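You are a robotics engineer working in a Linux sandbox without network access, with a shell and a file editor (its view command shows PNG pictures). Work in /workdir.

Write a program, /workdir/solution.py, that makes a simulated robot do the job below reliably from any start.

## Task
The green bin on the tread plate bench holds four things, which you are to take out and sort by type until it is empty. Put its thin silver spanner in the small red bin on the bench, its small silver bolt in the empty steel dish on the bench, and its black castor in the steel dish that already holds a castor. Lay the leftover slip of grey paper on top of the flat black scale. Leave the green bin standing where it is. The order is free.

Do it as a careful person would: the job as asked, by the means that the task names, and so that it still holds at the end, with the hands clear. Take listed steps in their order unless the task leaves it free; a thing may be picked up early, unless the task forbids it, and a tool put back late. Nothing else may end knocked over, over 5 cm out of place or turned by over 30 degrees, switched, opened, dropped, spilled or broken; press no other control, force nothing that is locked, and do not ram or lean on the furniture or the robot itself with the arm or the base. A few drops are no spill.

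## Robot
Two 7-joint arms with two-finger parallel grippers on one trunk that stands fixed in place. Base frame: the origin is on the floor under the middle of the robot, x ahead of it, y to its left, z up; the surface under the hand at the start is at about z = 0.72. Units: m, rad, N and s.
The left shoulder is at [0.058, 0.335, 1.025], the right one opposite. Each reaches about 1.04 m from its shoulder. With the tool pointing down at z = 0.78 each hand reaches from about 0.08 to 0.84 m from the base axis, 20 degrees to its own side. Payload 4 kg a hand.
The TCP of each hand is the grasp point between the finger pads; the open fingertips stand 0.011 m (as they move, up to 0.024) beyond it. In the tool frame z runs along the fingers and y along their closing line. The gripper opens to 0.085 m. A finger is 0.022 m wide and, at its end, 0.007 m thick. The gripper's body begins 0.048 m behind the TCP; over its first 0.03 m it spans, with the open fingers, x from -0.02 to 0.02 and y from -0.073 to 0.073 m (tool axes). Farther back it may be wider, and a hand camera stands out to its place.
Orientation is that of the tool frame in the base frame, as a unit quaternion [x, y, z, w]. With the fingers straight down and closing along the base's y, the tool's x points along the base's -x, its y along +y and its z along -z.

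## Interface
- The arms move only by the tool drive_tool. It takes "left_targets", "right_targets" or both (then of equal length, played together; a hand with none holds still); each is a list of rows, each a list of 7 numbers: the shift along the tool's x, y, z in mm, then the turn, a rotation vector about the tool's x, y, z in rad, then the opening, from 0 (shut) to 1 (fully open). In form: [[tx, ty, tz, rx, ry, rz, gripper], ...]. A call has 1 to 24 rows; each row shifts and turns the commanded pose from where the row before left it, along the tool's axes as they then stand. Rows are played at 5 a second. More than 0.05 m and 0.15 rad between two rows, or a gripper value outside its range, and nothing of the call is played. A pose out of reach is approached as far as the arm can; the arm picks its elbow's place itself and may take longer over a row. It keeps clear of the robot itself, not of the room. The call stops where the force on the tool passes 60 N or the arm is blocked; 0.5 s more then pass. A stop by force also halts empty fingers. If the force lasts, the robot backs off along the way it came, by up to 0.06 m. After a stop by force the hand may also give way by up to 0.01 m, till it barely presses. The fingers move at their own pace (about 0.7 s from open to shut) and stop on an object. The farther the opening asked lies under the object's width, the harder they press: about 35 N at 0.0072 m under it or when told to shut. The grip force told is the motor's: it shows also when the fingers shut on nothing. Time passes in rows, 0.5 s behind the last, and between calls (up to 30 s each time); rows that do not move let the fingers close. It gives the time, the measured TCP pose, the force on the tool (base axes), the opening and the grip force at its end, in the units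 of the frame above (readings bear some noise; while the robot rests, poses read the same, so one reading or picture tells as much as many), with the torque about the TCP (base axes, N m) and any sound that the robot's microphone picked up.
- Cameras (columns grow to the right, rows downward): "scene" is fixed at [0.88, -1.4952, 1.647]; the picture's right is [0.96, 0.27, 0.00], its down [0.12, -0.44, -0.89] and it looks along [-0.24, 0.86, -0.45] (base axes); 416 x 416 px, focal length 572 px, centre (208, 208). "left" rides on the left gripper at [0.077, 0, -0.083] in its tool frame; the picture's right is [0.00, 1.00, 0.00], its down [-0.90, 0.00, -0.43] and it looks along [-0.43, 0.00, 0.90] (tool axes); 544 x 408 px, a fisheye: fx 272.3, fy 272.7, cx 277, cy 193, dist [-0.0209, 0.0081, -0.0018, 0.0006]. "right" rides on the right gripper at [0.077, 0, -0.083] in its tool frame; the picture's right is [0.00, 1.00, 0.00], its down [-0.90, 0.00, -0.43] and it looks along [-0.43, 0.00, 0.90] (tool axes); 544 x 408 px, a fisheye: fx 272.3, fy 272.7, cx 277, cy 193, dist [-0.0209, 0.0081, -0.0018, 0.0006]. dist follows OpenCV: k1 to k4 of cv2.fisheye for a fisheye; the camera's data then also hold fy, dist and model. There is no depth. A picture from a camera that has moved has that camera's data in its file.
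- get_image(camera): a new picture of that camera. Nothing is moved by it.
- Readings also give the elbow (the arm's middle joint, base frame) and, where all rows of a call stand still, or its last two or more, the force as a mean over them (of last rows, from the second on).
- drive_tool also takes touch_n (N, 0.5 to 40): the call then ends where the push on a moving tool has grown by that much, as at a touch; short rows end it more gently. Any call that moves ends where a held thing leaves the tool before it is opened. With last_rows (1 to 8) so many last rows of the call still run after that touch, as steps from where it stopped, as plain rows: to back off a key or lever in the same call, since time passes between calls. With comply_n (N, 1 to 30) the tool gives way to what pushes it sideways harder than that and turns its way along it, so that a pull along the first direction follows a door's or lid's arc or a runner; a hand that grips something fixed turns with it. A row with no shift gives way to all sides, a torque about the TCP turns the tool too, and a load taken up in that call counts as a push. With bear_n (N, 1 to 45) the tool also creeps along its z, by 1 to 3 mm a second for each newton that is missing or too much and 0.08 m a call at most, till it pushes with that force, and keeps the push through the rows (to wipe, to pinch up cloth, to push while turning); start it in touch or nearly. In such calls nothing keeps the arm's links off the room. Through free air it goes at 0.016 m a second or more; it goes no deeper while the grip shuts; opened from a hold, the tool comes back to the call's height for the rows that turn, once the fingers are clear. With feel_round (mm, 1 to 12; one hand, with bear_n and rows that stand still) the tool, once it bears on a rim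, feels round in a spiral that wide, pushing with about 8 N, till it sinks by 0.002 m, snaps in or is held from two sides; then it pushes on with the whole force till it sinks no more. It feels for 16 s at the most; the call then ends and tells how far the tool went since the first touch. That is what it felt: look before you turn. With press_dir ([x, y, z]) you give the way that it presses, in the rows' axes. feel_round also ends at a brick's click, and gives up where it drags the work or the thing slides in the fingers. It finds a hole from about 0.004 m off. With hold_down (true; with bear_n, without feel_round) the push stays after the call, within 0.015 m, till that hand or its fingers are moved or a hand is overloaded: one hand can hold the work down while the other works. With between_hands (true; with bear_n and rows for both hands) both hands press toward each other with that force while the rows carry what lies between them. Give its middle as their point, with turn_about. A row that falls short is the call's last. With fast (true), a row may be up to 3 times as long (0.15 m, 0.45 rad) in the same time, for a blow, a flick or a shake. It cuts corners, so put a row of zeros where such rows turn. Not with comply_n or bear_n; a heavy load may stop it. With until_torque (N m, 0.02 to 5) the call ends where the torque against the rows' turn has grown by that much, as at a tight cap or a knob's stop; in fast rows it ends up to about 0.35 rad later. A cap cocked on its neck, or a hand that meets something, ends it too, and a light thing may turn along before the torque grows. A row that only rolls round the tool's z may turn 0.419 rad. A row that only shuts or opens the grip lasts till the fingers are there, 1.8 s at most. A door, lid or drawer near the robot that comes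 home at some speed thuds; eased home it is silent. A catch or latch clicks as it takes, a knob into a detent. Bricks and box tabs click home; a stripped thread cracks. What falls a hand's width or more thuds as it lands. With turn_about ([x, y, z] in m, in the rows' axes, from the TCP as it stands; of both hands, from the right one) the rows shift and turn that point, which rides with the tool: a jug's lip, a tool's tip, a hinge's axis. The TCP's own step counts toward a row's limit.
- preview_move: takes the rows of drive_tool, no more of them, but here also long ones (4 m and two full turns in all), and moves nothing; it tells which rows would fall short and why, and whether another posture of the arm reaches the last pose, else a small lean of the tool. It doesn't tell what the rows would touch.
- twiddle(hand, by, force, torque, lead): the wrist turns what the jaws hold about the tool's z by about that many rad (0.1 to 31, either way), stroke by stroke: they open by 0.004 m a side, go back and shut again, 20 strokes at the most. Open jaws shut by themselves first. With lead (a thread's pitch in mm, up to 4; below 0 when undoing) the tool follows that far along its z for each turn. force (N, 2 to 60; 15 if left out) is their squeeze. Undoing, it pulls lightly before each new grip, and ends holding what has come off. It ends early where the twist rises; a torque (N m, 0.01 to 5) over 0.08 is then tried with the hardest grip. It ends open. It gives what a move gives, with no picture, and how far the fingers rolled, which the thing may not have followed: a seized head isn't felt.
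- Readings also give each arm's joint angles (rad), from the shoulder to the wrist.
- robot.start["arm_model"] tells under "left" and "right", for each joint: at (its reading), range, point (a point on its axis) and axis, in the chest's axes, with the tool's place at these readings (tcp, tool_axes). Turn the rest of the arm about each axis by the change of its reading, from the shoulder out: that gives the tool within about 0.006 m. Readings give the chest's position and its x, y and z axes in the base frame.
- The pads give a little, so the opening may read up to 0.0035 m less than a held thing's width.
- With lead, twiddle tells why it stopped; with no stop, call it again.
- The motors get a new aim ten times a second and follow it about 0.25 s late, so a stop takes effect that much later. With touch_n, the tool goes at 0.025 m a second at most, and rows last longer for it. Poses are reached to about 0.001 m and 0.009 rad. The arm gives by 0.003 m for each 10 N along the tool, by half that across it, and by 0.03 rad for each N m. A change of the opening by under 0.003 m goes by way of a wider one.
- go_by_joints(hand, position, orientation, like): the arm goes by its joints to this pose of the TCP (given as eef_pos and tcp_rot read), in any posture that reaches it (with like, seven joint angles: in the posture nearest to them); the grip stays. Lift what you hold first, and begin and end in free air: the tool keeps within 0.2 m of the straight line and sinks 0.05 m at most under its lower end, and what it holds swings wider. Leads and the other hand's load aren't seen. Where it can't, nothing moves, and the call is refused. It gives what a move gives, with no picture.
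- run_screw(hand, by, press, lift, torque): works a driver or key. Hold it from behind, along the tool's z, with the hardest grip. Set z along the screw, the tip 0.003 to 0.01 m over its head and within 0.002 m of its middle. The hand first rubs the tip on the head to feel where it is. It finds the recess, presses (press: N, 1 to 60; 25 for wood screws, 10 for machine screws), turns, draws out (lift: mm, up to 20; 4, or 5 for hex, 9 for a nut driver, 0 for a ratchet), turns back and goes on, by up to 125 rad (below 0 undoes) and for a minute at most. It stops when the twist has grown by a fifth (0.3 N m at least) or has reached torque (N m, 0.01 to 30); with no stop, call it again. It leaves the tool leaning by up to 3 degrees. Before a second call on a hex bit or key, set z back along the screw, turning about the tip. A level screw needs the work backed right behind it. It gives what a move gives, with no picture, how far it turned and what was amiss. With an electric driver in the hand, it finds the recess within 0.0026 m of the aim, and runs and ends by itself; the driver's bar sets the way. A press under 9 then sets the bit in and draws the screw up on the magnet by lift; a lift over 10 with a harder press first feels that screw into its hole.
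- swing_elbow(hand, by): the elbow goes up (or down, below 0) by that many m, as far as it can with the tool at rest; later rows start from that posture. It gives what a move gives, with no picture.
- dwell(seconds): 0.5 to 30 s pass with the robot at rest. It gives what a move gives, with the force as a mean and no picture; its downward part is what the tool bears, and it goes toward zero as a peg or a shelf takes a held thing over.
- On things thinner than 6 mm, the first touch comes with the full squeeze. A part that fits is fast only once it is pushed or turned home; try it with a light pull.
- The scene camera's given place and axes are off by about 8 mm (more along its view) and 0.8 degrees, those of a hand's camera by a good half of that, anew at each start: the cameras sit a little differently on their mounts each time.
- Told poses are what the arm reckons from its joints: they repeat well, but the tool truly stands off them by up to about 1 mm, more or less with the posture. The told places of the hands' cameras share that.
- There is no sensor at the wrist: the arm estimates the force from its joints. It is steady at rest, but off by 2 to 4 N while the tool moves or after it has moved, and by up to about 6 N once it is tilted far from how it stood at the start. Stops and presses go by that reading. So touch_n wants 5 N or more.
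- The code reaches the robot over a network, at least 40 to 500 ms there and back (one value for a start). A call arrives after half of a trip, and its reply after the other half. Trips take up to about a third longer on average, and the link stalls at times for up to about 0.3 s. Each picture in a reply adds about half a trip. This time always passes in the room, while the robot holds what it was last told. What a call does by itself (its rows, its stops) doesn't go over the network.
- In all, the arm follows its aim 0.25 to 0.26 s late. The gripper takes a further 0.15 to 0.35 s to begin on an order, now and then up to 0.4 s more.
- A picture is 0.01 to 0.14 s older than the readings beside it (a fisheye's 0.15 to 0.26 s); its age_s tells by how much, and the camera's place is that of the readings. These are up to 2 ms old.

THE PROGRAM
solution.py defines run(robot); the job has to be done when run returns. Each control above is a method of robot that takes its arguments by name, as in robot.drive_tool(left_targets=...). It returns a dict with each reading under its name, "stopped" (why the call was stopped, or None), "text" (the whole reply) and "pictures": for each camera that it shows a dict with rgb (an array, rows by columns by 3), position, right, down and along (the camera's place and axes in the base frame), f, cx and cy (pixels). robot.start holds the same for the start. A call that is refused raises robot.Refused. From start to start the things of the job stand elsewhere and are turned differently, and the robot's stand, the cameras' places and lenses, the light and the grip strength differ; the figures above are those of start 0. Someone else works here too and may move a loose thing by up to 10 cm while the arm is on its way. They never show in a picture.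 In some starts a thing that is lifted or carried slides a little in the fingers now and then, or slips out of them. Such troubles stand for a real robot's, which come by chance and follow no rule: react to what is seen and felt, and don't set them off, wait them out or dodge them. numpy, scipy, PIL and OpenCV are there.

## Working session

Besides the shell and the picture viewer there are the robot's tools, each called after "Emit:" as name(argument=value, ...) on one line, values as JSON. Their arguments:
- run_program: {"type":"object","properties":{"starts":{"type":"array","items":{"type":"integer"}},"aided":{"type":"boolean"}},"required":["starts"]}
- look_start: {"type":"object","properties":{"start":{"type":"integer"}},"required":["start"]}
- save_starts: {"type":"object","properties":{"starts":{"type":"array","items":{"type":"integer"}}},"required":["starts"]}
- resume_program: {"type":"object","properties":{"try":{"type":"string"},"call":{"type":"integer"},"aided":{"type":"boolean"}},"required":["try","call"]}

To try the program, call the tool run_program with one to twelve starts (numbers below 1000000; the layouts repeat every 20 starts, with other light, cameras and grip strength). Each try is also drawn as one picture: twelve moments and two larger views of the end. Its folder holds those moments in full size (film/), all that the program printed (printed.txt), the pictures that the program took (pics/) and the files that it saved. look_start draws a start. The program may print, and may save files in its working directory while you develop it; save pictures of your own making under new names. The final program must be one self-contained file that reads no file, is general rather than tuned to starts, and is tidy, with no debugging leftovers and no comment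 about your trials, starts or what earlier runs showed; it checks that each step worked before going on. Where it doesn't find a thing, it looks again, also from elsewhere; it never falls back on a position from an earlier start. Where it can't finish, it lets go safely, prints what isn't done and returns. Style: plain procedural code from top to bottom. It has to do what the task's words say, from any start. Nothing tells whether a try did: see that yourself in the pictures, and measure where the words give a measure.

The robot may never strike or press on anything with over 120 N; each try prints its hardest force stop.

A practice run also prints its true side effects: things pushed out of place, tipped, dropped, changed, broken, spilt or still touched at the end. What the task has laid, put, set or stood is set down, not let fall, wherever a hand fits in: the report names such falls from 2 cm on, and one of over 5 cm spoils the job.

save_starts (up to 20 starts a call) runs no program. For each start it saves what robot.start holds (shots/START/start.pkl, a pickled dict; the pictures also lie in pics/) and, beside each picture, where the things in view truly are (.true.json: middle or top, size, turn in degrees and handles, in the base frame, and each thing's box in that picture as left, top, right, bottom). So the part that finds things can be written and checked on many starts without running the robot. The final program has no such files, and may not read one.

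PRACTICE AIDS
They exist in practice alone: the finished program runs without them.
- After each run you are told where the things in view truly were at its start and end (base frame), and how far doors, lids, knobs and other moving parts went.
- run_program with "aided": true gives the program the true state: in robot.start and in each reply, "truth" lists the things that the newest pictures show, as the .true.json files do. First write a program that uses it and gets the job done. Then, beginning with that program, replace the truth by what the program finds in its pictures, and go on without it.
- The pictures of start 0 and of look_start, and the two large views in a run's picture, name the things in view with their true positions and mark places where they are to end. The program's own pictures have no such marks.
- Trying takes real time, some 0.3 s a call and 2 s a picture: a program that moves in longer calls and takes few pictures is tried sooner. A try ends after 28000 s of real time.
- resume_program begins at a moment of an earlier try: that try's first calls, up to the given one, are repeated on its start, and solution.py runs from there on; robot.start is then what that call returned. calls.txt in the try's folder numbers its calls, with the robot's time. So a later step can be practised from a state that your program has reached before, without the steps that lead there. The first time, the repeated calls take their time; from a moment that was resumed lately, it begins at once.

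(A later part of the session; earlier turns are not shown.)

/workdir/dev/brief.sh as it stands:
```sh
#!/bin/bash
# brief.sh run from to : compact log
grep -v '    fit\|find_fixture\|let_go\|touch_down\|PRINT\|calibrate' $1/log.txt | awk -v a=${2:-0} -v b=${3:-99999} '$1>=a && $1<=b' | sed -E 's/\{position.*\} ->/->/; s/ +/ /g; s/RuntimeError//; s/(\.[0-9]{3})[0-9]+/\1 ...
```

Emit:
run_program(starts=[712,713,714,715,716,717,718,719,720,721,722,723])

```text
start 712: the program ran to its end; ended at 590 s after 254 calls; force stops 0; side effects: none; picture: runs/024_start712/film.png
truly, at the start (base frame, m): bare castor middle [0.526, 0.001, 0.726], turned -89.0 degrees; steel parts dish middle [0.8, 0.27, 0.741], turned -90.0 degrees; spanner middle [0.6, -0.025, 0.728], turned -90.0 degrees; small red spares bin middle [0.566, -0.413, 0.77], turned -103.0 degrees; steel parts dish middle [0.496, -0.233, 0.741], turned -175.0 degrees; paper scrap middle [0.555, 0.09, 0.724], its own corners [[0.563, 0.16, 0.724], [0.489, 0.066, 0.724], [0.548, 0.02, 0.724], [0.622, 0.114, 0.724]], 100% lying open; kitchen scale middle [0.549, 0.332, 0.729], turned 28.0 degrees; large green spares bin middle [0.555, 0.02, 0.79], turned 0.0 degrees; bare castor wheel middle [0.526, -0.013, 0.765], turned to -0.5 degrees (shut 0.0, open 360.0); bare castor fork middle [0.526, -0.004, 0.746], turned to -1.3 degrees (shut 0.0, open 360.0); kitchen scale tare button middle [0.638, 0.282, 0.739], slid to -0.0 (shut 0.0, open 0.002)
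truly, at the end (base frame, m): bare castor middle [0.77, 0.274, 0.736], turned -95.0 degrees; steel parts dish middle [0.8, 0.27, 0.741], turned -90.0 degrees; spanner middle [0.566, -0.411, 0.728], turned -12.0 degrees; small red spares bin middle [0.566, -0.413, 0.77], turned -103.0 degrees; castor bolt middle [0.497, -0.231, 0.738], turned -91.0 degrees; steel parts dish middle [0.496, -0.233, 0.741], turned -175.0 degrees; paper scrap middle [0.544, 0.341, 0.742], its own corners [[0.484, 0.372, 0.738], [0.536, 0.278, 0.738], [0.601, 0.314, 0.738], [0.55, 0.408, 0.738]], 97% lying open; kitchen scale middle [0.549, 0.332, 0.729], turned 28.0 degrees; kitchen scale tare button middle [0.638, 0.282, 0.739], slid to -0.0 (shut 0.0, open 0.002); bagged castor middle [0.75, -0.472, 0.745], turned 90.0 degrees
truly, parts that move: bare castor wheel turns from 0 (shut) to 360 (open) degrees: -0.5 at the start, -3.2 to -0.5 on the way, -1.5 at the end; bare castor fork turns from 0 (shut) to 360 (open) degrees: -1.3 at the start, -1.3 to -0.2 on the way, -0.3 at the end; kitchen scale tare button slides from 0 (shut) to 2 (open) mm: -0 at the start, -0 to -0 on the way, -0 at the end; far brake castor wheel turns from 0 (shut) to 360 (open) degrees: 0.1 at the start, 0.1 to 0.4 on the way, 0.4 at the end; far brake castor fork turns from 0 (shut) to 360 (open) degrees: -12.6 at the start, -12.6 to -11.6 on the way, -12.2 at the end; far brake castor pedal turns from 0 (shut) to 24 (open) degrees: -0 at the start, -0 to -0 on the way, -0 at the end; castor wheel turns from 0 (shut) to 360 (open) degrees: -0.1 at the start, -0.1 to -0 on the way, -0.1 at the end; castor wheel turns from 0 (shut) to 360 (open) degrees: -0.4 at the start, -0.4 to -0.4 on the way, -0.4 at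 the end
spanner: it is no longer where it was seen
all four things are sorted

start 713: the program ran to its end; ended at 529 s after 232 calls; force stops 0; side effects: none; picture: runs/024_start713/film.png
truly, at the start (base frame, m): bare castor middle [0.476, 0.101, 0.726], turned -89.0 degrees; steel parts dish middle [0.75, 0.37, 0.741], turned -90.0 degrees; spanner middle [0.55, 0.075, 0.728], turned -90.0 degrees; small red spares bin middle [0.512, -0.354, 0.77], turned -167.0 degrees; castor bolt middle [0.485, 0.024, 0.728], turned -90.0 degrees; steel parts dish middle [0.462, -0.122, 0.741], turned 3.0 degrees; paper scrap middle [0.505, 0.19, 0.724], its own corners [[0.513, 0.26, 0.724], [0.439, 0.166, 0.724], [0.498, 0.119, 0.724], [0.572, 0.214, 0.724]], 100% lying open; kitchen scale middle [0.529, 0.499, 0.729], turned 106.0 degrees; large green spares bin middle [0.505, 0.12, 0.79], turned 0.0 degrees; bare castor wheel middle [0.476, 0.087, 0.765], turned to -0.5 degrees (shut 0.0, open 360.0); far brake castor wheel middle [0.747, 0.356, 0.775], turned to 0.1 degrees (shut 0.0, open 360.0); bare castor fork middle [0.476, 0.096, 0.746], turned to -1.3 degrees (shut 0.0, open 360.0); far brake castor fork middle [0.749, 0.365, 0.756], turned to -12.6 degrees (shut 0.0, open 360.0); far brake castor pedal middle [0.743, 0.336, 0.746], turned to -0.0 degrees (shut 0.0, open 24.0); far brake castor middle [0.75, 0.37, 0.736], turned -90.0 degrees; kitchen scale tare button middle [0.596, 0.576, 0.739], slid to -0.0 (shut 0.0, open 0.002)
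truly, at the end (base frame, m): bare castor middle [0.72, 0.372, 0.736], turned -93.0 degrees; steel parts dish middle [0.75, 0.37, 0.741], turned -90.0 degrees; spanner middle [0.514, -0.356, 0.728], turned -77.0 degrees; small red spares bin middle [0.513, -0.354, 0.77], turned -167.0 degrees; castor bolt middle [0.462, -0.122, 0.738], turned -88.0 degrees; steel parts dish middle [0.462, -0.122, 0.741], turned 3.0 degrees; paper scrap middle [0.527, 0.499, 0.742], its own corners [[0.572, 0.55, 0.738], [0.468, 0.52, 0.738], [0.489, 0.448, 0.738], [0.593, 0.478, 0.738]], 96% lying open; kitchen scale middle [0.529, 0.499, 0.729], turned 106.0 degrees; kitchen scale tare button middle [0.596, 0.576, 0.739], slid to -0.0 (shut 0.0, open 0.002); bare castor wheel middle [0.719, 0.358, 0.775], turned to -1.2 degrees (shut 0.0, open 360.0); bagged castor middle [0.7, -0.372, 0.745], turned 90.0 degrees; bare castor fork middle [0.72, 0.367, 0.756], turned to -1.3 degrees (shut 0.0, open 360.0); large green spares bin middle [0.505, 0.12, 0.79], turned 0.0 degrees; near brake castor middle [0.667, -0.617, 0.745], turned 30.0 degrees; full polythene bag middle [0.713, -0.368, 0.74]; castor fork middle [0.719, -0.367, 0.74], turned to -1.5 degrees (shut 0.0, open 360.0)
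truly, parts that move: bare castor wheel turns from 0 (shut) to 360 (open) degrees: -0.5 at the start, -1.2 to -0.5 on the way, -1.2 at the end; far brake castor wheel turns from 0 (shut) to 360 (open) degrees: 0.1 at the start, -0.1 to 0.1 on the way, -0.1 at the end; bare castor fork turns from 0 (shut) to 360 (open) degrees: -1.3 at the start, -1.6 to -1.1 on the way, -1.3 at the end; far brake castor fork turns from 0 (shut) to 360 (open) degrees: -12.6 at the start, -12.6 to -10.7 on the way, -10.7 at the end; far brake castor pedal turns from 0 (shut) to 24 (open) degrees: -0 at the start, -0 to -0 on the way, -0 at the end; kitchen scale tare button slides from 0 (shut) to 2 (open) mm: -0 at the start, -0 to -0 on the way, -0 at the end; castor fork turns from 0 (shut) to 360 (open) degrees: -1.5 at the start, -1.9 to -1.2 on the way, -1.5 at the end; near brake castor fork turns from 0 (shut) to 360 (open) degrees: -12.6 at the start, -12.6 to -12.6 on the way, -12.6 at the end
all four things are sorted

start 714: the program ran to its end; ended at 527 s after 234 calls; force stops 0; side effects: none; picture: runs/024_start714/film.png
truly, at the start (base frame, m): bare castor middle [0.476, 0.051, 0.726], turned -89.0 degrees; steel parts dish middle [0.75, 0.32, 0.741], turned -90.0 degrees; spanner middle [0.55, 0.025, 0.728], turned -90.0 degrees; small red spares bin middle [0.504, -0.383, 0.77], turned 115.0 degrees; castor bolt middle [0.485, -0.026, 0.728], turned -90.0 degrees; steel parts dish middle [0.474, -0.183, 0.741], turned 175.0 degrees; paper scrap middle [0.505, 0.14, 0.724], its own corners [[0.513, 0.21, 0.724], [0.439, 0.116, 0.724], [0.498, 0.069, 0.724], [0.572, 0.164, 0.724]], 100% lying open; kitchen scale middle [0.521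, 0.428, 0.729], turned 58.0 degrees; large green spares bin middle [0.505, 0.07, 0.79], turned 0.0 degrees; bare castor wheel middle [0.476, 0.037, 0.765], turned to -0.5 degrees (shut 0.0, open 360.0); bare castor fork middle [0.476, 0.046, 0.746], turned to -1.3 degrees (shut 0.0, open 360.0)
truly, at the end (base frame, m): bare castor middle [0.722, 0.322, 0.736], turned -89.0 degrees; steel parts dish middle [0.75, 0.32, 0.741], turned -90.0 degrees; spanner middle [0.501, -0.386, 0.728], turned -155.0 degrees; small red spares bin middle [0.504, -0.383, 0.77], turned 115.0 degrees; castor bolt middle [0.475, -0.185, 0.738], turned -92.0 degrees; steel parts dish middle [0.474, -0.183, 0.741], turned 175.0 degrees; paper scrap middle [0.508, 0.433, 0.742], its own corners [[0.44, 0.431, 0.738], [0.532, 0.375, 0.738], [0.571, 0.438, 0.739], [0.48, 0.495, 0.738]], 97% lying open; kitchen scale middle [0.521, 0.428, 0.729], turned 58.0 degrees; kitchen scale tare button middle [0.623, 0.428, 0.739], slid to -0.0 (shut 0.0, open 0.002); bagged castor middle [0.7, -0.422, 0.745], turned 90.0 degrees; bare castor wheel middle [0.72, 0.308, 0.775], turned to -3.7 degrees (shut 0.0, open 360.0); full polythene bag middle [0.713, -0.418, 0.74]; castor fork middle [0.719, -0.417, 0.74], turned to -1.5 degrees (shut 0.0, open 360.0); castor wheel middle [0.696, -0.317, 0.736], turned to -0.4 degrees (shut 0.0, open 360.0); bare castor fork middle [0.721, 0.317, 0.756], turned to -5.2 degrees (shut 0.0, open 360.0); castor fork middle [0.714, -0.308, 0.74], turned to -2.6 degrees (shut 0.0, open 360.0)
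truly, parts that move: bare castor wheel turns from 0 (shut) to 360 (open) degrees: -0.5 at the start, -3.7 to -0.5 on the way, -3.7 at the end; bare castor fork turns from 0 (shut) to 360 (open) degrees: -1.3 at the start, -5.2 to -1.3 on the way, -5.2 at the end; kitchen scale tare button slides from 0 (shut) to 2 (open) mm: -0 at the start, -0 to -0 on the way, -0 at the end; far brake castor wheel turns from 0 (shut) to 360 (open) degrees: 0.1 at the start, 0 to 0.1 on the way, 0 at the end; castor fork turns from 0 (shut) to 360 (open) degrees: -1.5 at the start, -1.5 to -1.5 on the way, -1.5 at the end; castor wheel turns from 0 (shut) to 360 (open) degrees: -0.4 at the start, -0.4 to -0.4 on the way, -0.4 at the end; castor fork turns from 0 (shut) to 360 (open) degrees: -2.6 at the start, -2.6 to -2.6 on the way, -2.6 at the end; castor wheel turns from 0 (shut) to 360 (open) degrees: -0.1 at the start, -0.1 to -0.1 on the way, -0.1 at the end
all four things are sorted

start 715: the program ran to its end; ended at 506 s after 231 calls; force stops 0; side effects: none; picture: runs/024_start715/film.png
truly, at the start (base frame, m): bare castor middle [0.526, 0.101, 0.726], turned -89.0 degrees; steel parts dish middle [0.8, 0.37, 0.741], turned -90.0 degrees; spanner middle [0.6, 0.075, 0.728], turned -90.0 degrees; small red spares bin middle [0.559, -0.341, 0.77], turned 109.0 degrees; steel parts dish middle [0.543, -0.127, 0.741], turned 5.0 degrees; paper scrap middle [0.555, 0.19, 0.724], its own corners [[0.563, 0.26, 0.724], [0.489, 0.166, 0.724], [0.548, 0.119, 0.724], [0.622, 0.214, 0.724]], 100% lying open; kitchen scale middle [0.588, 0.49, 0.729], turned 102.0 degrees; bare castor wheel middle [0.526, 0.087, 0.765], turned to -0.5 degrees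 (shut 0.0, open 360.0); large green spares bin middle [0.555, 0.12, 0.79], turned 0.0 degrees; bare castor fork middle [0.526, 0.096, 0.746], turned to -1.3 degrees (shut 0.0, open 360.0)
truly, at the end (base frame, m): bare castor middle [0.769, 0.376, 0.736], turned -102.0 degrees; steel parts dish middle [0.8, 0.37, 0.741], turned -90.0 degrees; spanner middle [0.558, -0.343, 0.728], turned -160.0 degrees; small red spares bin middle [0.559, -0.341, 0.77], turned 109.0 degrees; castor bolt middle [0.545, -0.128, 0.738], turned -91.0 degrees; steel parts dish middle [0.543, -0.127, 0.741], turned 5.0 degrees; paper scrap middle [0.587, 0.491, 0.742], its own corners [[0.635, 0.539, 0.738], [0.529, 0.518, 0.738], [0.544, 0.445, 0.738], [0.65, 0.466, 0.738]], 96% lying open; kitchen scale middle [0.588, 0.49, 0.729], turned 102.0 degrees; kitchen scale tare button middle [0.661, 0.561, 0.739], slid to -0.0 (shut 0.0, open 0.002); large green spares bin middle [0.555, 0.12, 0.79], turned 0.0 degrees; bare castor wheel middle [0.768, 0.362, 0.775], turned to -0.9 degrees (shut 0.0, open 360.0); bagged castor middle [0.75, -0.372, 0.745], turned 90.0 degrees
truly, parts that move: bare castor wheel turns from 0 (shut) to 360 (open) degrees: -0.5 at the start, -0.9 to -0.5 on the way, -0.9 at the end; bare castor fork turns from 0 (shut) to 360 (open) degrees: -1.3 at the start, -2.5 to 8.9 on the way, 8.9 at the end; kitchen scale tare button slides from 0 (shut) to 2 (open) mm: -0 at the start, -0 to -0 on the way, -0 at the end; far brake castor wheel turns from 0 (shut) to 360 (open) degrees: 0.1 at the start, -2 to 0.3 on the way, -2 at the end; far brake castor pedal turns from 0 (shut) to 24 (open) degrees: -0 at the start, -0 to -0 on the way, -0 at the end; far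 brake castor fork turns from 0 (shut) to 360 (open) degrees: -12.6 at the start, -13.2 to -11.9 on the way, -11.9 at the end; castor wheel turns from 0 (shut) to 360 (open) degrees: -0.1 at the start, -0.1 to -0 on the way, -0 at the end; castor wheel turns from 0 (shut) to 360 (open) degrees: -0.4 at the start, -0.4 to -0.4 on the way, -0.4 at the end
all four things are sorted

start 716: the program ran to its end; ended at 599 s after 250 calls; force stops 0; side effects: none; picture: runs/024_start716/film.png
truly, at the start (base frame, m): bare castor middle [0.476, 0.001, 0.726], turned -89.0 degrees; steel parts dish middle [0.75, 0.27, 0.741], turned -90.0 degrees; spanner middle [0.55, -0.025, 0.728], turned -90.0 degrees; small red spares bin middle [0.494, -0.421, 0.77], turned -4.0 degrees; castor bolt middle [0.485, -0.076, 0.728], turned -90.0 degrees; steel parts dish middle [0.52, -0.22, 0.741], turned -90.0 degrees; paper scrap middle [0.505, 0.09, 0.724], its own corners [[0.513, 0.16, 0.724], [0.439, 0.066, 0.724], [0.498, 0.019, 0.724], [0.572, 0.114, 0.724]], 100% lying open; kitchen scale middle [0.487, 0.338, 0.729], turned 79.0 degrees; bare castor wheel middle [0.476, -0.013, 0.765], turned to -0.5 degrees (shut 0.0, open 360.0); bare castor fork middle [0.476, -0.004, 0.746], turned to -1.3 degrees (shut 0.0, open 360.0); frontmost empty polythene bag of the heap middle [0.758, -0.157, 0.777]; large green spares bin middle [0.505, 0.02, 0.79], turned 0.0 degrees; full polythene bag middle [0.721, -0.239, 0.74]; castor wheel middle [0.726, -0.249, 0.736], turned to -0.0 degrees (shut 0.0, open 360.0); full polythene bag middle [0.714, -0.111, 0.74]; castor fork middle [0.713, -0.115, 0.74], turned to -1.2 degrees (shut 0.0, open 360.0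)
truly, at the end (base frame, m): bare castor middle [0.721, 0.272, 0.736], turned -93.0 degrees; steel parts dish middle [0.75, 0.27, 0.741], turned -90.0 degrees; spanner middle [0.497, -0.414, 0.728], turned -94.0 degrees; small red spares bin middle [0.499, -0.419, 0.77], turned -2.0 degrees; castor bolt middle [0.52, -0.222, 0.738], turned -91.0 degrees; steel parts dish middle [0.52, -0.22, 0.741], turned -90.0 degrees; paper scrap middle [0.476, 0.337, 0.742], its own corners [[0.414, 0.309, 0.738], [0.52, 0.292, 0.738], [0.532, 0.366, 0.739], [0.426, 0.383, 0.738]], 96% lying open; kitchen scale middle [0.487, 0.338, 0.729], turned 79.0 degrees; kitchen scale tare button middle [0.582, 0.375, 0.739], slid to -0.0 (shut 0.0, open 0.002); bagged castor middle [0.7, -0.472, 0.745], turned 90.0 degrees; castor wheel middle [0.696, -0.367, 0.736], turned to -0.4 degrees (shut 0.0, open 360.0); full polythene bag middle [0.713, -0.468, 0.74]; castor fork middle [0.719, -0.467, 0.74], turned to -1.5 degrees (shut 0.0, open 360.0); castor fork middle [0.714, -0.358, 0.74], turned to -2.6 degrees (shut 0.0, open 360.0); front-row full polythene bag second from the right middle [0.723, -0.356, 0.74]; castor out of the front-row bag second from the ri middle [0.733, -0.352, 0.745], turned -89.0 degrees
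truly, parts that move: bare castor wheel turns from 0 (shut) to 360 (open) degrees: -0.5 at the start, -2.2 to -0.5 on the way, -1.7 at the end; bare castor fork turns from 0 (shut) to 360 (open) degrees: -1.3 at the start, -1.3 to 2 on the way, 0.8 at the end; castor wheel turns from 0 (shut) to 360 (open) degrees: -0 at the start, -0.4 to -0 on the way, -0.4 at the end; castor fork turns from 0 (shut) to 360 (open) degrees: -1.2 at the start, -1.9 to -1.2 on the way, -1.2 at the end; kitchen scale tare button slides from 0 (shut) to 2 (open) mm: -0 at the start, -0 to -0 on the way, -0 at the end; castor fork turns from 0 (shut) to 360 (open) degrees: -1.5 at the start, -1.5 to -1.5 on the way, -1.5 at the end; castor fork turns from 0 (shut) to 360 (open) degrees: -2.6 at the start, -2.6 to -2.6 on the way, -2.6 at the end; far brake castor wheel turns from 0 (shut) to 360 (open) degrees: 0.1 at the start, 0.1 to 0.1 on the way, 0.1 at the end
spanner: it slipped out of the fingers
all four things are sorted

start 717: the program ran to its end; ended at 546 s after 252 calls; force stops 0; side effects: none; picture: runs/024_start717/film.png
truly, at the start (base frame, m): bare castor middle [0.426, 0.051, 0.726], turned -89.0 degrees; steel parts dish middle [0.7, 0.32, 0.741], turned -90.0 degrees; spanner middle [0.5, 0.025, 0.728], turned -90.0 degrees; small red spares bin middle [0.454, -0.406, 0.77], turned -68.0 degrees; castor bolt middle [0.435, -0.026, 0.728], turned -90.0 degrees; steel parts dish middle [0.47, -0.17, 0.741], turned -90.0 degrees; paper scrap middle [0.455, 0.14, 0.724], its own corners [[0.463, 0.21, 0.724], [0.389, 0.116, 0.724], [0.448, 0.07, 0.724], [0.522, 0.164, 0.724]], 100% lying open; kitchen scale middle [0.503, 0.42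, 0.729], turned -173.0 degrees; large green spares bin middle [0.455, 0.07, 0.79], turned 0.0 degrees; bare castor wheel middle [0.426, 0.037, 0.765], turned to -0.5 degrees (shut 0.0, open 360.0); far brake castor wheel middle [0.697, 0.306, 0.775], turned to 0.1 degrees (shut 0.0, open 360.0); bare castor fork middle [0.426, 0.046, 0.746], turned to -1.3 degrees (shut 0.0, open 360.0); far brake castor pedal middle [0.693, 0.286, 0.746], turned to -0.0 degrees (shut 0.0, open 24.0); far brake castor fork middle [0.699, 0.315, 0.756], turned to -12.6 degrees (shut 0.0, open 360.0); far brake castor middle [0.7, 0.32, 0.736], turned -90.0 degrees; castor wheel middle [0.67, 0.078, 0.736], turned to -0.1 degrees (shut 0.0, open 360.0)
truly, at the end (base frame, m): bare castor middle [0.67, 0.32, 0.736], turned -93.0 degrees; steel parts dish middle [0.7, 0.32, 0.741], turned -90.0 degrees; spanner middle [0.454, -0.407, 0.728], turned -157.0 degrees; small red spares bin middle [0.454, -0.406, 0.77], turned -68.0 degrees; castor bolt middle [0.469, -0.173, 0.738], turned -97.0 degrees; steel parts dish middle [0.47, -0.17, 0.741], turned -90.0 degrees; paper scrap middle [0.5, 0.424, 0.742], its own corners [[0.456, 0.476, 0.738], [0.469, 0.369, 0.738], [0.544, 0.378, 0.738], [0.53, 0.485, 0.738]], 96% lying open; kitchen scale middle [0.503, 0.42, 0.729], turned -173.0 degrees; kitchen scale tare button middle [0.439, 0.499, 0.739], slid to -0.0 (shut 0.0, open 0.002); bagged castor middle [0.65, -0.422, 0.745], turned 90.0 degrees; bare castor wheel middle [0.67, 0.306, 0.775], turned to -2.2 degrees (shut 0.0, open 360.0); full polythene bag middle [0.663, -0.418, 0.74]; castor fork middle [0.669, -0.417, 0.74], turned to -1.5 degrees (shut 0.0, open 360.0); bare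 castor fork middle [0.67, 0.315, 0.756], turned to 0.5 degrees (shut 0.0, open 360.0); castor wheel middle [0.646, -0.317, 0.736], turned to -0.4 degrees (shut 0.0, open 360.0); castor wheel middle [0.688, -0.408, 0.736], turned to -0.1 degrees (shut 0.0, open 360.0)
truly, parts that move: bare castor wheel turns from 0 (shut) to 360 (open) degrees: -0.5 at the start, -2.3 to -0.5 on the way, -2.2 at the end; far brake castor wheel turns from 0 (shut) to 360 (open) degrees: 0.1 at the start, 0.1 to 0.2 on the way, 0.2 at the end; bare castor fork turns from 0 (shut) to 360 (open) degrees: -1.3 at the start, -1.3 to 1.2 on the way, 0.5 at the end; far brake castor pedal turns from 0 (shut) to 24 (open) degrees: -0 at the start, -0 to -0 on the way, -0 at the end; far brake castor fork turns from 0 (shut) to 360 (open) degrees: -12.6 at the start, -13.2 to -12.6 on the way, -13 at the end; castor wheel turns from 0 (shut) to 360 (open) degrees: -0.1 at the start, -0.4 to -0 on the way, -0 at the end; kitchen scale tare button slides from 0 (shut) to 2 (open) mm: -0 at the start, -0 to -0 on the way, -0 at the end; castor fork turns from 0 (shut) to 360 (open) degrees: -1.2 at the start, -2.6 to -1.2 on the way, -1.5 at the end
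spanner: it slipped out of the fingers
all four things are sorted

start 718: the program ran to its end; ended at 528 s after 235 calls; force stops 0; side effects: none; picture: runs/024_start718/film.png
truly, at the start (base frame, m): bare castor middle [0.476, 0.051, 0.726], turned -89.0 degrees; steel parts dish middle [0.75, 0.32, 0.741], turned -90.0 degrees; spanner middle [0.55, 0.025, 0.728], turned -90.0 degrees; small red spares bin middle [0.513, -0.379, 0.77], turned 175.0 degrees; steel parts dish middle [0.481, -0.171, 0.741], turned 177.0 degrees; paper scrap middle [0.505, 0.14, 0.724], its own corners [[0.513, 0.21, 0.724], [0.439, 0.116, 0.724], [0.498, 0.069, 0.724], [0.572, 0.164, 0.724]], 100% lying open; kitchen scale middle [0.504, 0.384, 0.729], turned 128.0 degrees; bare castor wheel middle [0.476, 0.037, 0.765], turned to -0.5 degrees (shut 0.0, open 360.0); large green spares bin middle [0.505, 0.07, 0.79], turned 0.0 degrees; bare castor fork middle [0.476, 0.046, 0.746], turned to -1.3 degrees (shut 0.0, open 360.0); kitchen scale tare button middle [0.537, 0.48, 0.739], slid to -0.0 (shut 0.0, open 0.002); far brake castor wheel middle [0.747, 0.306, 0.775], turned to 0.1 degrees (shut 0.0, open 360.0)
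truly, at the end (base frame, m): bare castor middle [0.721, 0.322, 0.736], turned -87.0 degrees; steel parts dish middle [0.75, 0.32, 0.741], turned -90.0 degrees; spanner middle [0.515, -0.382, 0.728], turned -94.0 degrees; small red spares bin middle [0.514, -0.379, 0.77], turned 175.0 degrees; castor bolt middle [0.482, -0.173, 0.738], turned -88.0 degrees; steel parts dish middle [0.481, -0.171, 0.741], turned 177.0 degrees; paper scrap middle [0.5, 0.385, 0.742], its own corners [[0.519, 0.45, 0.738], [0.437, 0.38, 0.738], [0.485, 0.323, 0.738], [0.568, 0.393, 0.738]], 96% lying open; kitchen scale middle [0.504, 0.384, 0.729], turned 128.0 degrees; kitchen scale tare button middle [0.537, 0.48, 0.739], slid to -0.0 (shut 0.0, open 0.002); bagged castor middle [0.7, -0.422, 0.745], turned 90.0 degrees; full polythene bag middle [0.713, -0.418, 0.74]; bare castor wheel middle [0.721, 0.308, 0.775], turned to -1.2 degrees (shut 0.0, open 360.0); castor fork middle [0.719, -0.417, 0.74], turned to -1.5 degrees (shut 0.0, open 360.0); castor wheel middle [0.696, -0.317, 0.736], turned to -0.4 degrees (shut 0.0, open 360.0); bare castor fork middle [0.721, 0.317, 0.756], turned to -3.2 degrees (shut 0.0, open 360.0); castor fork middle [0.714, -0.308, 0.74], turned to -2.6 degrees (shut 0.0, open 360.0)
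truly, parts that move: bare castor wheel turns from 0 (shut) to 360 (open) degrees: -0.5 at the start, -1.2 to -0.5 on the way, -1.2 at the end; bare castor fork turns from 0 (shut) to 360 (open) degrees: -1.3 at the start, -3.6 to -1.3 on the way, -3.2 at the end; kitchen scale tare button slides from 0 (shut) to 2 (open) mm: -0 at the start, -0 to -0 on the way, -0 at the end; far brake castor wheel turns from 0 (shut) to 360 (open) degrees: 0.1 at the start, 0.1 to 0.1 on the way, 0.1 at the end; castor fork turns from 0 (shut) to 360 (open) degrees: -1.5 at the start, -1.5 to -1.5 on the way, -1.5 at the end; castor wheel turns from 0 (shut) to 360 (open) degrees: -0.4 at the start, -0.4 to -0.4 on the way, -0.4 at the end; castor fork turns from 0 (shut) to 360 (open) degrees: -2.6 at the start, -2.6 to -2.6 on the way, -2.6 at the end; castor wheel turns from 0 (shut) to 360 (open) degrees: -0.1 at the start, -0.1 to -0.1 on the way, -0.1 at the end
all four things are sorted

start 719: the program ran to its end; ended at 604 s after 260 calls; force stops 0; side effects: none; picture: runs/024_start719/film.png
truly, at the start (base frame, m): bare castor middle [0.426, 0.101, 0.726], turned -89.0 degrees; steel parts dish middle [0.7, 0.37, 0.741], turned -90.0 degrees; spanner middle [0.5, 0.075, 0.728], turned -90.0 degrees; small red spares bin middle [0.452, -0.373, 0.77], turned -101.0 degrees; castor bolt middle [0.435, 0.024, 0.728], turned -90.0 degrees; steel parts dish middle [0.484, -0.159, 0.741], turned -33.0 degrees; paper scrap middle [0.455, 0.19, 0.724], its own corners [[0.463, 0.26, 0.724], [0.389, 0.166, 0.724], [0.448, 0.12, 0.724], [0.522, 0.214, 0.724]], 100% lying open; kitchen scale middle [0.485, 0.446, 0.729], turned 102.0 degrees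; bare castor wheel middle [0.426, 0.087, 0.765], turned to -0.5 degrees (shut 0.0, open 360.0); bare castor fork middle [0.426, 0.096, 0.746], turned to -1.3 degrees (shut 0.0, open 360.0); kitchen scale tare button middle [0.558, 0.517, 0.739], slid to -0.0 (shut 0.0, open 0.002); large green spares bin middle [0.455, 0.12, 0.79], turned 0.0 degrees; frontmost empty polythene bag of the heap middle [0.708, -0.057, 0.777]; far brake castor wheel middle [0.697, 0.356, 0.775], turned to 0.1 degrees (shut 0.0, open 360.0); full polythene bag middle [0.671, -0.139, 0.74]; castor wheel middle [0.676, -0.149, 0.736], turned to -0.0 degrees (shut 0.0, open 360.0)
truly, at the end (base frame, m): bare castor middle [0.67, 0.37, 0.736], turned -90.0 degrees; steel parts dish middle [0.7, 0.37, 0.741], turned -90.0 degrees; spanner middle [0.453, -0.374, 0.728], turned 170.0 degrees; small red spares bin middle [0.452, -0.373, 0.77], turned -100.0 degrees; castor bolt middle [0.484, -0.161, 0.738], turned -91.0 degrees; steel parts dish middle [0.484, -0.159, 0.741], turned -33.0 degrees; paper scrap middle [0.461, 0.44, 0.743], its own corners [[0.51, 0.487, 0.738], [0.404, 0.467, 0.738], [0.419, 0.394, 0.738], [0.524, 0.414, 0.738]], 96% lying open; kitchen scale middle [0.485, 0.446, 0.729], turned 102.0 degrees; kitchen scale tare button middle [0.558, 0.517, 0.739], slid to -0.0 (shut 0.0, open 0.002); bare castor wheel middle [0.669, 0.356, 0.775], turned to -6.2 degrees (shut 0.0, open 360.0); bagged castor middle [0.65, -0.372, 0.745], turned 90.0 degrees; bare castor fork middle [0.67, 0.365, 0.756], turned to -3.0 degrees (shut 0.0, open 360.0); full polythene bag middle [0.663, -0.368, 0.74]; near brake castor middle [0.617, -0.617, 0.745], turned 30.0 degrees; castor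 fork middle [0.669, -0.367, 0.74], turned to -1.5 degrees (shut 0.0, open 360.0); near brake castor fork middle [0.631, -0.631, 0.741], turned to -12.6 degrees (shut 0.0, open 360.0)
truly, parts that move: bare castor wheel turns from 0 (shut) to 360 (open) degrees: -0.5 at the start, -6.2 to -0.5 on the way, -6.2 at the end; bare castor fork turns from 0 (shut) to 360 (open) degrees: -1.3 at the start, -3 to -0.9 on the way, -3 at the end; kitchen scale tare button slides from 0 (shut) to 2 (open) mm: -0 at the start, -0 to -0 on the way, -0 at the end; far brake castor wheel turns from 0 (shut) to 360 (open) degrees: 0.1 at the start, -0.1 to 0.1 on the way, -0.1 at the end; castor wheel turns from 0 (shut) to 360 (open) degrees: -0 at the start, -0.1 to -0 on the way, -0.1 at the end; castor fork turns from 0 (shut) to 360 (open) degrees: -1.5 at the start, -1.9 to -1.2 on the way, -1.5 at the end; far brake castor fork turns from 0 (shut) to 360 (open) degrees: -12.6 at the start, -12.6 to -11.3 on the way, -11.3 at the end; near brake castor fork turns from 0 (shut) to 360 (open) degrees: -12.6 at the start, -12.6 to -12.6 on the way, -12.6 at the end
spanner: it slipped out of the fingers
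all four things are sorted

start 720: the program ran to its end; ended at 526 s after 232 calls; force stops 0; side effects: none; picture: runs/024_start720/film.png
truly, at the start (base frame, m): bare castor middle [0.476, 0.101, 0.726], turned -89.0 degrees; steel parts dish middle [0.75, 0.37, 0.741], turned -90.0 degrees; spanner middle [0.55, 0.075, 0.728], turned -90.0 degrees; small red spares bin middle [0.519, -0.36, 0.77], turned 93.0 degrees; castor bolt middle [0.485, 0.024, 0.728], turned -90.0 degrees; steel parts dish middle [0.514, -0.119, 0.741], turned 92.0 degrees; paper scrap middle [0.505, 0.19, 0.724], its own corners [[0.513, 0.26, 0.724], [0.439, 0.166, 0.724], [0.498, 0.119, 0.724], [0.572, 0.214, 0.724]], 100% lying open; kitchen scale middle [0.487, 0.492, 0.729], turned -84.0 degrees; large green spares bin middle [0.505, 0.12, 0.79], turned 0.0 degrees; kitchen scale tare button middle [0.407, 0.429, 0.739], slid to -0.0 (shut 0.0, open 0.002); bare castor wheel middle [0.476, 0.087, 0.765], turned to -0.5 degrees (shut 0.0, open 360.0); bare castor fork middle [0.476, 0.096, 0.746], turned to -1.3 degrees (shut 0.0, open 360.0); far brake castor wheel middle [0.747, 0.356, 0.775], turned to 0.1 degrees (shut 0.0, open 360.0); far brake castor pedal middle [0.743, 0.336, 0.746], turned to -0.0 degrees (shut 0.0, open 24.0); far brake castor fork middle [0.749, 0.365, 0.756], turned to -12.6 degrees (shut 0.0, open 360.0); far brake castor middle [0.75, 0.37, 0.736], turned -90.0 degrees
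truly, at the end (base frame, m): bare castor middle [0.721, 0.373, 0.736], turned -89.0 degrees; steel parts dish middle [0.75, 0.37, 0.741], turned -90.0 degrees; spanner middle [0.518, -0.362, 0.728], turned -176.0 degrees; small red spares bin middle [0.519, -0.36, 0.77], turned 93.0 degrees; castor bolt middle [0.516, -0.121, 0.738], turned -91.0 degrees; steel parts dish middle [0.514, -0.119, 0.741], turned 92.0 degrees; paper scrap middle [0.495, 0.496, 0.742], its own corners [[0.548, 0.539, 0.738], [0.441, 0.529, 0.738], [0.448, 0.454, 0.738], [0.555, 0.464, 0.738]], 96% lying open; kitchen scale middle [0.487, 0.492, 0.729], turned -84.0 degrees; kitchen scale tare button middle [0.407, 0.429, 0.739], slid to -0.0 (shut 0.0, open 0.002); bare castor wheel middle [0.721, 0.359, 0.775], turned to -2.1 degrees (shut 0.0, open 360.0); bagged castor middle [0.7, -0.372, 0.745], turned 90.0 degrees; large green spares bin middle [0.505, 0.12, 0.79], turned 0.0 degrees; bare castor fork middle [0.721, 0.368, 0.756], turned to -3.2 degrees (shut 0.0, open 360.0); near brake castor middle [0.667, -0.617, 0.745], turned 30.0 degrees; full polythene bag middle [0.713, -0.368, 0.74]; castor fork middle [0.719, -0.367, 0.74], turned to -1.5 degrees (shut 0.0, open 360.0)
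truly, parts that move: kitchen scale tare button slides from 0 (shut) to 2 (open) mm: -0 at the start, -0 to -0 on the way, -0 at the end; bare castor wheel turns from 0 (shut) to 360 (open) degrees: -0.5 at the start, -2.1 to -0.5 on the way, -2.1 at the end; bare castor fork turns from 0 (shut) to 360 (open) degrees: -1.3 at the start, -4.6 to -1.3 on the way, -3.2 at the end; far brake castor wheel turns from 0 (shut) to 360 (open) degrees: 0.1 at the start, 0 to 0.1 on the way, -0 at the end; far brake castor pedal turns from 0 (shut) to 24 (open) degrees: -0 at the start, -0 to -0 on the way, -0 at the end; far brake castor fork turns from 0 (shut) to 360 (open) degrees: -12.6 at the start, -12.6 to -10.3 on the way, -10.4 at the end; castor fork turns from 0 (shut) to 360 (open) degrees: -1.5 at the start, -1.9 to -1.2 on the way, -1.5 at the end; near brake castor fork turns from 0 (shut) to 360 (open) degrees: -12.6 at the start, -12.6 to -12.6 on the way, -12.6 at the end
all four things are sorted

start 721: the program ran to its end; ended at 741 s after 311 calls; force stops 0; side effects: none; picture: runs/024_start721/film.png
truly, at the start (base frame, m): bare castor middle [0.526, 0.051, 0.726], turned -89.0 degrees; steel parts dish middle [0.8, 0.32, 0.741], turned -90.0 degrees; spanner middle [0.6, 0.025, 0.728], turned -90.0 degrees; small red spares bin middle [0.581, -0.409, 0.77], turned -31.0 degrees; castor bolt middle [0.535, -0.026, 0.728], turned -90.0 degrees; steel parts dish middle [0.584, -0.187, 0.741], turned -78.0 degrees; paper scrap middle [0.555, 0.14, 0.724], its own corners [[0.563, 0.21, 0.724], [0.489, 0.116, 0.724], [0.548, 0.07, 0.724], [0.622, 0.164, 0.724]], 100% lying open; kitchen scale middle [0.551, 0.43,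 0.729], turned -161.0 degrees; bare castor wheel middle [0.526, 0.037, 0.765], turned to -0.5 degrees (shut 0.0, open 360.0); bare castor fork middle [0.526, 0.046, 0.746], turned to -1.3 degrees (shut 0.0, open 360.0); large green spares bin middle [0.555, 0.07, 0.79], turned 0.0 degrees; bagged castor middle [0.76, -0.045, 0.745], turned -5.0 degrees; full polythene bag middle [0.764, -0.06, 0.74]; castor fork middle [0.763, -0.065, 0.74], turned to -1.2 degrees (shut 0.0, open 360.0); castor wheel middle [0.77, -0.084, 0.736], turned to -0.0 degrees (shut 0.0, open 360.0); frontmost empty polythene bag of the heap middle [0.808, -0.107, 0.777]
truly, at the end (base frame, m): bare castor middle [0.771, 0.323, 0.736], turned -92.0 degrees; steel parts dish middle [0.8, 0.32, 0.741], turned -90.0 degrees; spanner middle [0.573, -0.423, 0.751], turned -122.0 degrees; small red spares bin middle [0.581, -0.409, 0.77], turned -31.0 degrees; castor bolt middle [0.592, -0.193, 0.738], turned -85.0 degrees; steel parts dish middle [0.593, -0.194, 0.741], turned -97.0 degrees; paper scrap middle [0.557, 0.411, 0.741], its own corners [[0.503, 0.452, 0.738], [0.539, 0.351, 0.738], [0.61, 0.375, 0.739], [0.574, 0.477, 0.738]], 96% lying open; kitchen scale middle [0.551, 0.43, 0.729], turned -161.0 degrees; kitchen scale tare button middle [0.471, 0.493, 0.739], slid to -0.0 (shut 0.0, open 0.002); bagged castor middle [0.75, -0.422, 0.745], turned 90.0 degrees
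truly, parts that move: bare castor wheel turns from 0 (shut) to 360 (open) degrees: -0.5 at the start, -2.9 to -0.5 on the way, -1.1 at the end; bare castor fork turns from 0 (shut) to 360 (open) degrees: -1.3 at the start, -3.2 to -1.3 on the way, -1.4 at the end; castor fork turns from 0 (shut) to 360 (open) degrees: -1.2 at the start, -2.6 to -1.2 on the way, -1.2 at the end; castor wheel turns from 0 (shut) to 360 (open) degrees: -0 at the start, -0.4 to -0 on the way, -0 at the end; kitchen scale tare button slides from 0 (shut) to 2 (open) mm: -0 at the start, -0 to -0 on the way, -0 at the end; far brake castor wheel turns from 0 (shut) to 360 (open) degrees: 0.1 at the start, -1.3 to 0.1 on the way, -1.2 at the end; far brake castor fork turns from 0 (shut) to 360 (open) degrees: -12.6 at the start, -12.6 to -8.7 on the way, -8.7 at the end; far brake castor pedal turns from 0 (shut) to 24 (open) degrees: -0 at the start, -0 to -0 on the way, -0 at the end
spanner: it slipped out of the fingers
spanner: it slipped out of the fingers
spanner: it slipped out of the fingers
all four things are sorted

start 722: the program ran to its end; ended at 632 s after 241 calls; force stops 0; side effects: none; picture: runs/024_start722/film.png
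truly, at the start (base frame, m): bare castor middle [0.526, 0.101, 0.726], turned -89.0 degrees; steel parts dish middle [0.8, 0.37, 0.741], turned -90.0 degrees; spanner middle [0.6, 0.075, 0.728], turned -90.0 degrees; small red spares bin middle [0.58, -0.405, 0.77], turned 28.0 degrees; castor bolt middle [0.535, 0.024, 0.728], turned -90.0 degrees; steel parts dish middle [0.609, -0.182, 0.741], turned 93.0 degrees; paper scrap middle [0.555, 0.19, 0.724], its own corners [[0.563, 0.26, 0.724], [0.489, 0.166, 0.724], [0.548, 0.119, 0.724], [0.622, 0.214, 0.724]], 100% lying open; kitchen scale middle [0.535, 0.414, 0.729], turned 64.0 degrees; large green spares bin middle [0.555, 0.12, 0.79], turned 0.0 degrees; bare castor wheel middle [0.526, 0.087, 0.765], turned to -0.5 degrees (shut 0.0, open 360.0); bare castor fork middle [0.526, 0.096, 0.746], turned to -1.3 degrees (shut 0.0, open 360.0); kitchen scale tare button middle [0.636, 0.426, 0.739], slid to -0.0 (shut 0.0, open 0.002)
truly, at the end (base frame, m): bare castor middle [0.77, 0.371, 0.736], turned -92.0 degrees; steel parts dish middle [0.8, 0.37, 0.741], turned -90.0 degrees; spanner middle [0.584, -0.408, 0.728], turned -61.0 degrees; small red spares bin middle [0.581, -0.405, 0.77], turned 28.0 degrees; castor bolt middle [0.61, -0.184, 0.738], turned -90.0 degrees; steel parts dish middle [0.609, -0.182, 0.741], turned 93.0 degrees; paper scrap middle [0.526, 0.417, 0.741], its own corners [[0.458, 0.405, 0.738], [0.557, 0.362, 0.738], [0.588, 0.431, 0.741], [0.488, 0.474, 0.739]], 96% lying open; kitchen scale middle [0.535, 0.414, 0.729], turned 64.0 degrees; kitchen scale tare button middle [0.636, 0.426, 0.739], slid to -0.0 (shut 0.0, open 0.002); large green spares bin middle [0.555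, 0.12, 0.79], turned 0.0 degrees; bare castor wheel middle [0.769, 0.357, 0.775], turned to -0.7 degrees (shut 0.0, open 360.0); bagged castor middle [0.75, -0.372, 0.745], turned 90.0 degrees
truly, parts that move: bare castor wheel turns from 0 (shut) to 360 (open) degrees: -0.5 at the start, -1 to -0.5 on the way, -0.7 at the end; bare castor fork turns from 0 (shut) to 360 (open) degrees: -1.3 at the start, -1.6 to -0.9 on the way, -0.9 at the end; kitchen scale tare button slides from 0 (shut) to 2 (open) mm: -0 at the start, -0 to -0 on the way, -0 at the end; far brake castor wheel turns from 0 (shut) to 360 (open) degrees: 0.1 at the start, -1.6 to 0.1 on the way, -1.6 at the end; far brake castor pedal turns from 0 (shut) to 24 (open) degrees: -0 at the start, -0 to -0 on the way, -0 at the end; far brake castor fork turns from 0 (shut) to 360 (open) degrees: -12.6 at the start, -13.4 to -12.2 on the way, -12.2 at the end; castor wheel turns from 0 (shut) to 360 (open) degrees: -0.1 at the start, -0.1 to -0 on the way, -0.1 at the end; castor wheel turns from 0 (shut) to 360 (open) degrees: -0.4 at the start, -0.4 to -0.4 on the way, -0.4 at the end
all four things are sorted

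start 723: the program ran to its end; ended at 517 s after 233 calls; force stops 0; side effects: none; picture: runs/024_start723/film.png
truly, at the start (base frame, m): bare castor middle [0.476, 0.051, 0.726], turned -89.0 degrees; steel parts dish middle [0.75, 0.32, 0.741], turned -90.0 degrees; spanner middle [0.55, 0.025, 0.728], turned -90.0 degrees; small red spares bin middle [0.486, -0.425, 0.77], turned 123.0 degrees; castor bolt middle [0.485, -0.026, 0.728], turned -90.0 degrees; steel parts dish middle [0.52, -0.17, 0.741], turned -90.0 degrees; paper scrap middle [0.505, 0.14, 0.724], its own corners [[0.513, 0.21, 0.724], [0.439, 0.116, 0.724], [0.498, 0.07, 0.724], [0.572, 0.164, 0.724]], 100% lying open; kitchen scale middle [0.484, 0.379, 0.729], turned -95.0 degrees; bare castor wheel middle [0.476, 0.037, 0.765], turned to -0.5 degrees (shut 0.0, open 360.0); bare castor fork middle [0.476, 0.046, 0.746], turned to -1.3 degrees (shut 0.0, open 360.0); large green spares bin middle [0.505, 0.07, 0.79], turned 0.0 degrees; bagged castor middle [0.71, -0.045, 0.745], turned -5.0 degrees; full polythene bag middle [0.714, -0.06, 0.74]; castor fork middle [0.713, -0.065, 0.74], turned to -1.2 degrees (shut 0.0, open 360.0); frontmost empty polythene bag of the heap middle [0.758, -0.107, 0.777]; castor wheel middle [0.72, -0.084, 0.736], turned to -0.0 degrees (shut 0.0, open 360.0)
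truly, at the end (base frame, m): bare castor middle [0.72, 0.322, 0.736], turned -94.0 degrees; steel parts dish middle [0.75, 0.32, 0.741], turned -90.0 degrees; spanner middle [0.482, -0.428, 0.728], turned -146.0 degrees; small red spares bin middle [0.486, -0.425, 0.77], turned 123.0 degrees; castor bolt middle [0.52, -0.169, 0.738], turned -97.0 degrees; steel parts dish middle [0.52, -0.17, 0.741], turned -90.0 degrees; paper scrap middle [0.492, 0.376, 0.741], its own corners [[0.432, 0.343, 0.74], [0.539, 0.334, 0.739], [0.548, 0.408, 0.74], [0.438, 0.418, 0.738]], 95% lying open; kitchen scale middle [0.484, 0.379, 0.729], turned -95.0 degrees; kitchen scale tare button middle [0.393, 0.332, 0.739], slid to -0.0 (shut 0.0, open 0.002); bagged castor middle [0.7, -0.422, 0.745], turned 90.0 degrees; bare castor wheel middle [0.719, 0.308, 0.775], turned to -1.0 degrees (shut 0.0, open 360.0); full polythene bag middle [0.713, -0.418, 0.74]; castor fork middle [0.72, -0.417, 0.74], turned to -1.5 degrees (shut 0.0, open 360.0); castor wheel middle [0.696, -0.317, 0.736], turned to -0.4 degrees (shut 0.0, open 360.0); bare castor fork middle [0.72, 0.317, 0.756], turned to -1.2 degrees (shut 0.0, open 360.0); castor fork middle [0.714, -0.307, 0.74], turned to -2.6 degrees (shut 0.0, open 360.0)
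truly, parts that move: bare castor wheel turns from 0 (shut) to 360 (open) degrees: -0.5 at the start, -2.2 to -0.5 on the way, -1 at the end; bare castor fork turns from 0 (shut) to 360 (open) degrees: -1.3 at the start, -2 to -0.8 on the way, -1.2 at the end; castor fork turns from 0 (shut) to 360 (open) degrees: -1.2 at the start, -2.6 to -1.2 on the way, -1.2 at the end; castor wheel turns from 0 (shut) to 360 (open) degrees: -0 at the start, -0.4 to -0 on the way, -0.4 at the end; kitchen scale tare button slides from 0 (shut) to 2 (open) mm: -0 at the start, -0 to -0 on the way, -0 at the end; castor fork turns from 0 (shut) to 360 (open) degrees: -1.5 at the start, -1.5 to -1.5 on the way, -1.5 at the end; castor wheel turns from 0 (shut) to 360 (open) degrees: -0.4 at the start, -0.4 to -0.4 on the way, -0.4 at the end; castor fork turns from 0 (shut) to 360 (open) degrees: -2.6 at the start, -2.6 to -2.6 on the way, -2.6 at the end
all four things are sorted
```

```bash
cd /workdir; dev/brief.sh runs/024_start721 380 | grep -v "deliver RAISED\|locate\|bolt" | sed 's/TRUE ?//' | cut -c1-150; for s in 716 717 719; do echo == $s; dev/brief.sh runs/024_start$s 380 | grep "spanner\|EVENT\|take\|carry" | grep -v "deliver RAISED\|locate\|bolt" | sed 's/TRUE ?//; s/the held thing.*measured one//' | cut -c1-130 | head -12 | tail -10; done; grep -c . runs/024_start722/log.txt; grep "calibrate\|sort_out" runs/024_start722/log.txt | cut -c1-120
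```

```text
 402.3 find_thing spanner -> (0.687, spanner, [0.599 0.025 0.724 4.695]) 
 402.3 plan_grasp spanner {[0.570 0.024 0.749 ] o0.084 [-91. 0. -0.]}
 426.3 take -> None tcp [0.571 0.026 0.747] gap 0.013
 430.8 EVENT stopped in row 9 (hand): the held thing left the tool; the commanded pose is now the measured one [] tcp [ 0.577 -0.268 0.876] gap 0.000
 430.8 carry RAISED ('it slipped out of the fingers') tcp [ 0.577 -0.268 0.876] gap 0.000
 448.9 find_thing spanner -> (0.518, spanner, [ 0.544 -0.275 0.751 4.229 0.327 0. ]) 
 448.9 plan_grasp spanner {[ 0.510 -0.264 0.763] o0.084 [-121. 6. -26.]}
 477.5 take -> None tcp [ 0.507 -0.264 0.748] gap 0.013
 479.8 EVENT ['heard: thud'] tcp [ 0.508 -0.264 0.899] gap 0.000
 479.8 carry RAISED ('it slipped out of the fingers') tcp [ 0.508 -0.264 0.899] gap 0.000
 528.6 find_thing spanner -> (0.455, spanner, [ 0.539 -0.268 0.752 1.262 -0.463 0. ]) 
 528.6 plan_grasp spanner {[ 0.501 -0.269 0.761] o0.084 [-112. 18. -28.]}
 559.9 take -> None tcp [ 0.501 -0.271 0.748] gap 0.005
 561.1 EVENT stopped in row 3 (hand): the held thing left the tool; the commanded pose is now the measured one [] tcp [ 0.501 -0.271 0.764] gap 0.004
 563.2 carry RAISED ('it slipped out of the fingers') tcp [ 0.499 -0.271 0.908] gap 0.000
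 578.8 find_thing spanner -> (0.550, spanner, [ 0.514 -0.268 0.72 1.499]) 
 578.8 plan_grasp spanner {[ 0.493 -0.282 0.745 ] o0.073 [-94. 0. -0.]}
 602.6 take -> None tcp [ 0.494 -0.282 0.743] gap 0.013
 606.5 carry -> 0.877 tcp [ 0.580 -0.41 0.876] gap 0.013
 622.0 deliver spanner -> None tcp [ 0.572 -0.423 0.919] gap 0.019
 635.1 find_thing spanner -> (0.692, spanner, [ 0.570 -0.427 0.747 4.163 -0.309 0. ]) 
 635.1 sort_out spanner -> True 
 703.7 take -> None tcp [ 0.545 -0.025 0.747] gap 0.011
 707.5 carry -> 0.869 tcp [ 0.592 -0.193 0.868] gap 0.010
== 716
 438.6 take -> None tcp [ 0.520 -0.024 0.748] gap 0.013
 443.6 carry RAISED ('it slipped out of the fingers') tcp [ 0.495 -0.421 0.877] gap 0.000
 461.2 find_thing spanner -> (0.718, spanner, [ 0.527 -0.391 0.771 4.888 0.654 0. ]) 
 461.2 plan_grasp spanner {[ 0.522 -0.390 0.804] o0.033 [99. 9. -8.]}
 484.7 take -> None tcp [ 0.523 -0.390 0.794] gap 0.013
 488.1 carry -> 0.935 tcp [ 0.493 -0.421 0.934] gap 0.013
 504.8 deliver spanner -> None tcp [ 0.500 -0.397 0.920] gap 0.019
 514.3 find_thing spanner -> (0.699, spanner, [ 0.498 -0.417 0.724 4.651]) 
 514.3 sort_out spanner -> True 
 562.3 take -> None tcp [ 0.485 -0.074 0.748] gap 0.011
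== 717
 402.4 carry RAISED ('it slipped out of the fingers') tcp [ 0.457 -0.272 0.875] gap 0.000
 418.8 find_thing spanner -> (0.461, spanner, [ 0.487 -0.143 0.757 3.818 0.154 0. ]) 
 418.8 plan_grasp spanner {[ 0.483 -0.147 0.781] o0.033 [-141. 6. -7.]}
 433.9 take -> None tcp [ 0.483 -0.146 0.770] gap 0.013
 437.9 carry -> 0.889 tcp [ 0.453 -0.406 0.887] gap 0.013
 452.2 deliver spanner -> None tcp [ 0.451 -0.406 0.92 ] gap 0.019
 463.4 find_thing spanner -> (0.738, spanner, [ 0.454 -0.405 0.724 3.545]) 
 463.4 sort_out spanner -> True 
 512.7 take -> None tcp [ 0.444 -0.022 0.747] gap 0.011
 516.0 carry -> 0.869 tcp [ 0.469 -0.169 0.868] gap 0.011
== 719
 423.1 take -> None tcp [0.470 0.075 0.748] gap 0.013
 428.1 EVENT stopped in row 12 (hand):  [] tcp [ 0.455 -0.293 0.877] gap 0.000
 428.1 carry RAISED ('it slipped out of the fingers') tcp [ 0.455 -0.293 0.877] gap 0.000
 460.7 find_thing spanner -> (0.516, spanner, [ 0.464 -0.126 0.752 4.701 0.250 0. ]) 
 460.7 plan_grasp spanner {[ 0.464 -0.141 0.774] o0.033 [-91. 14. -0.]}
 474.9 take -> None tcp [ 0.463 -0.141 0.763] gap 0.014
 479.1 carry -> 0.894 tcp [ 0.450 -0.373 0.893] gap 0.014
 496.9 deliver spanner -> None tcp [ 0.442 -0.370 0.919] gap 0.019
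 507.6 find_thing spanner -> (0.694, spanner, [ 0.453 -0.372 0.724 2.954]) 
 507.6 sort_out spanner -> True 
163
  44.1 calibrate left <0,1,2,3,4,5> -> True [ 8.204  -0.949   2.6839 -1.3793 -1.1971 -2.9458]
  88.5 calibrate right <6,7,8,9,10,11> -> True [ 2.0266  0.2969 11.7426 -2.3404  1.6294  1.5267]
 258.2 sort_out left castor -> True 
 381.6 sort_out left paper -> True 
 518.9 sort_out right spanner -> True 
 624.4 sort_out right bolt -> True 
```

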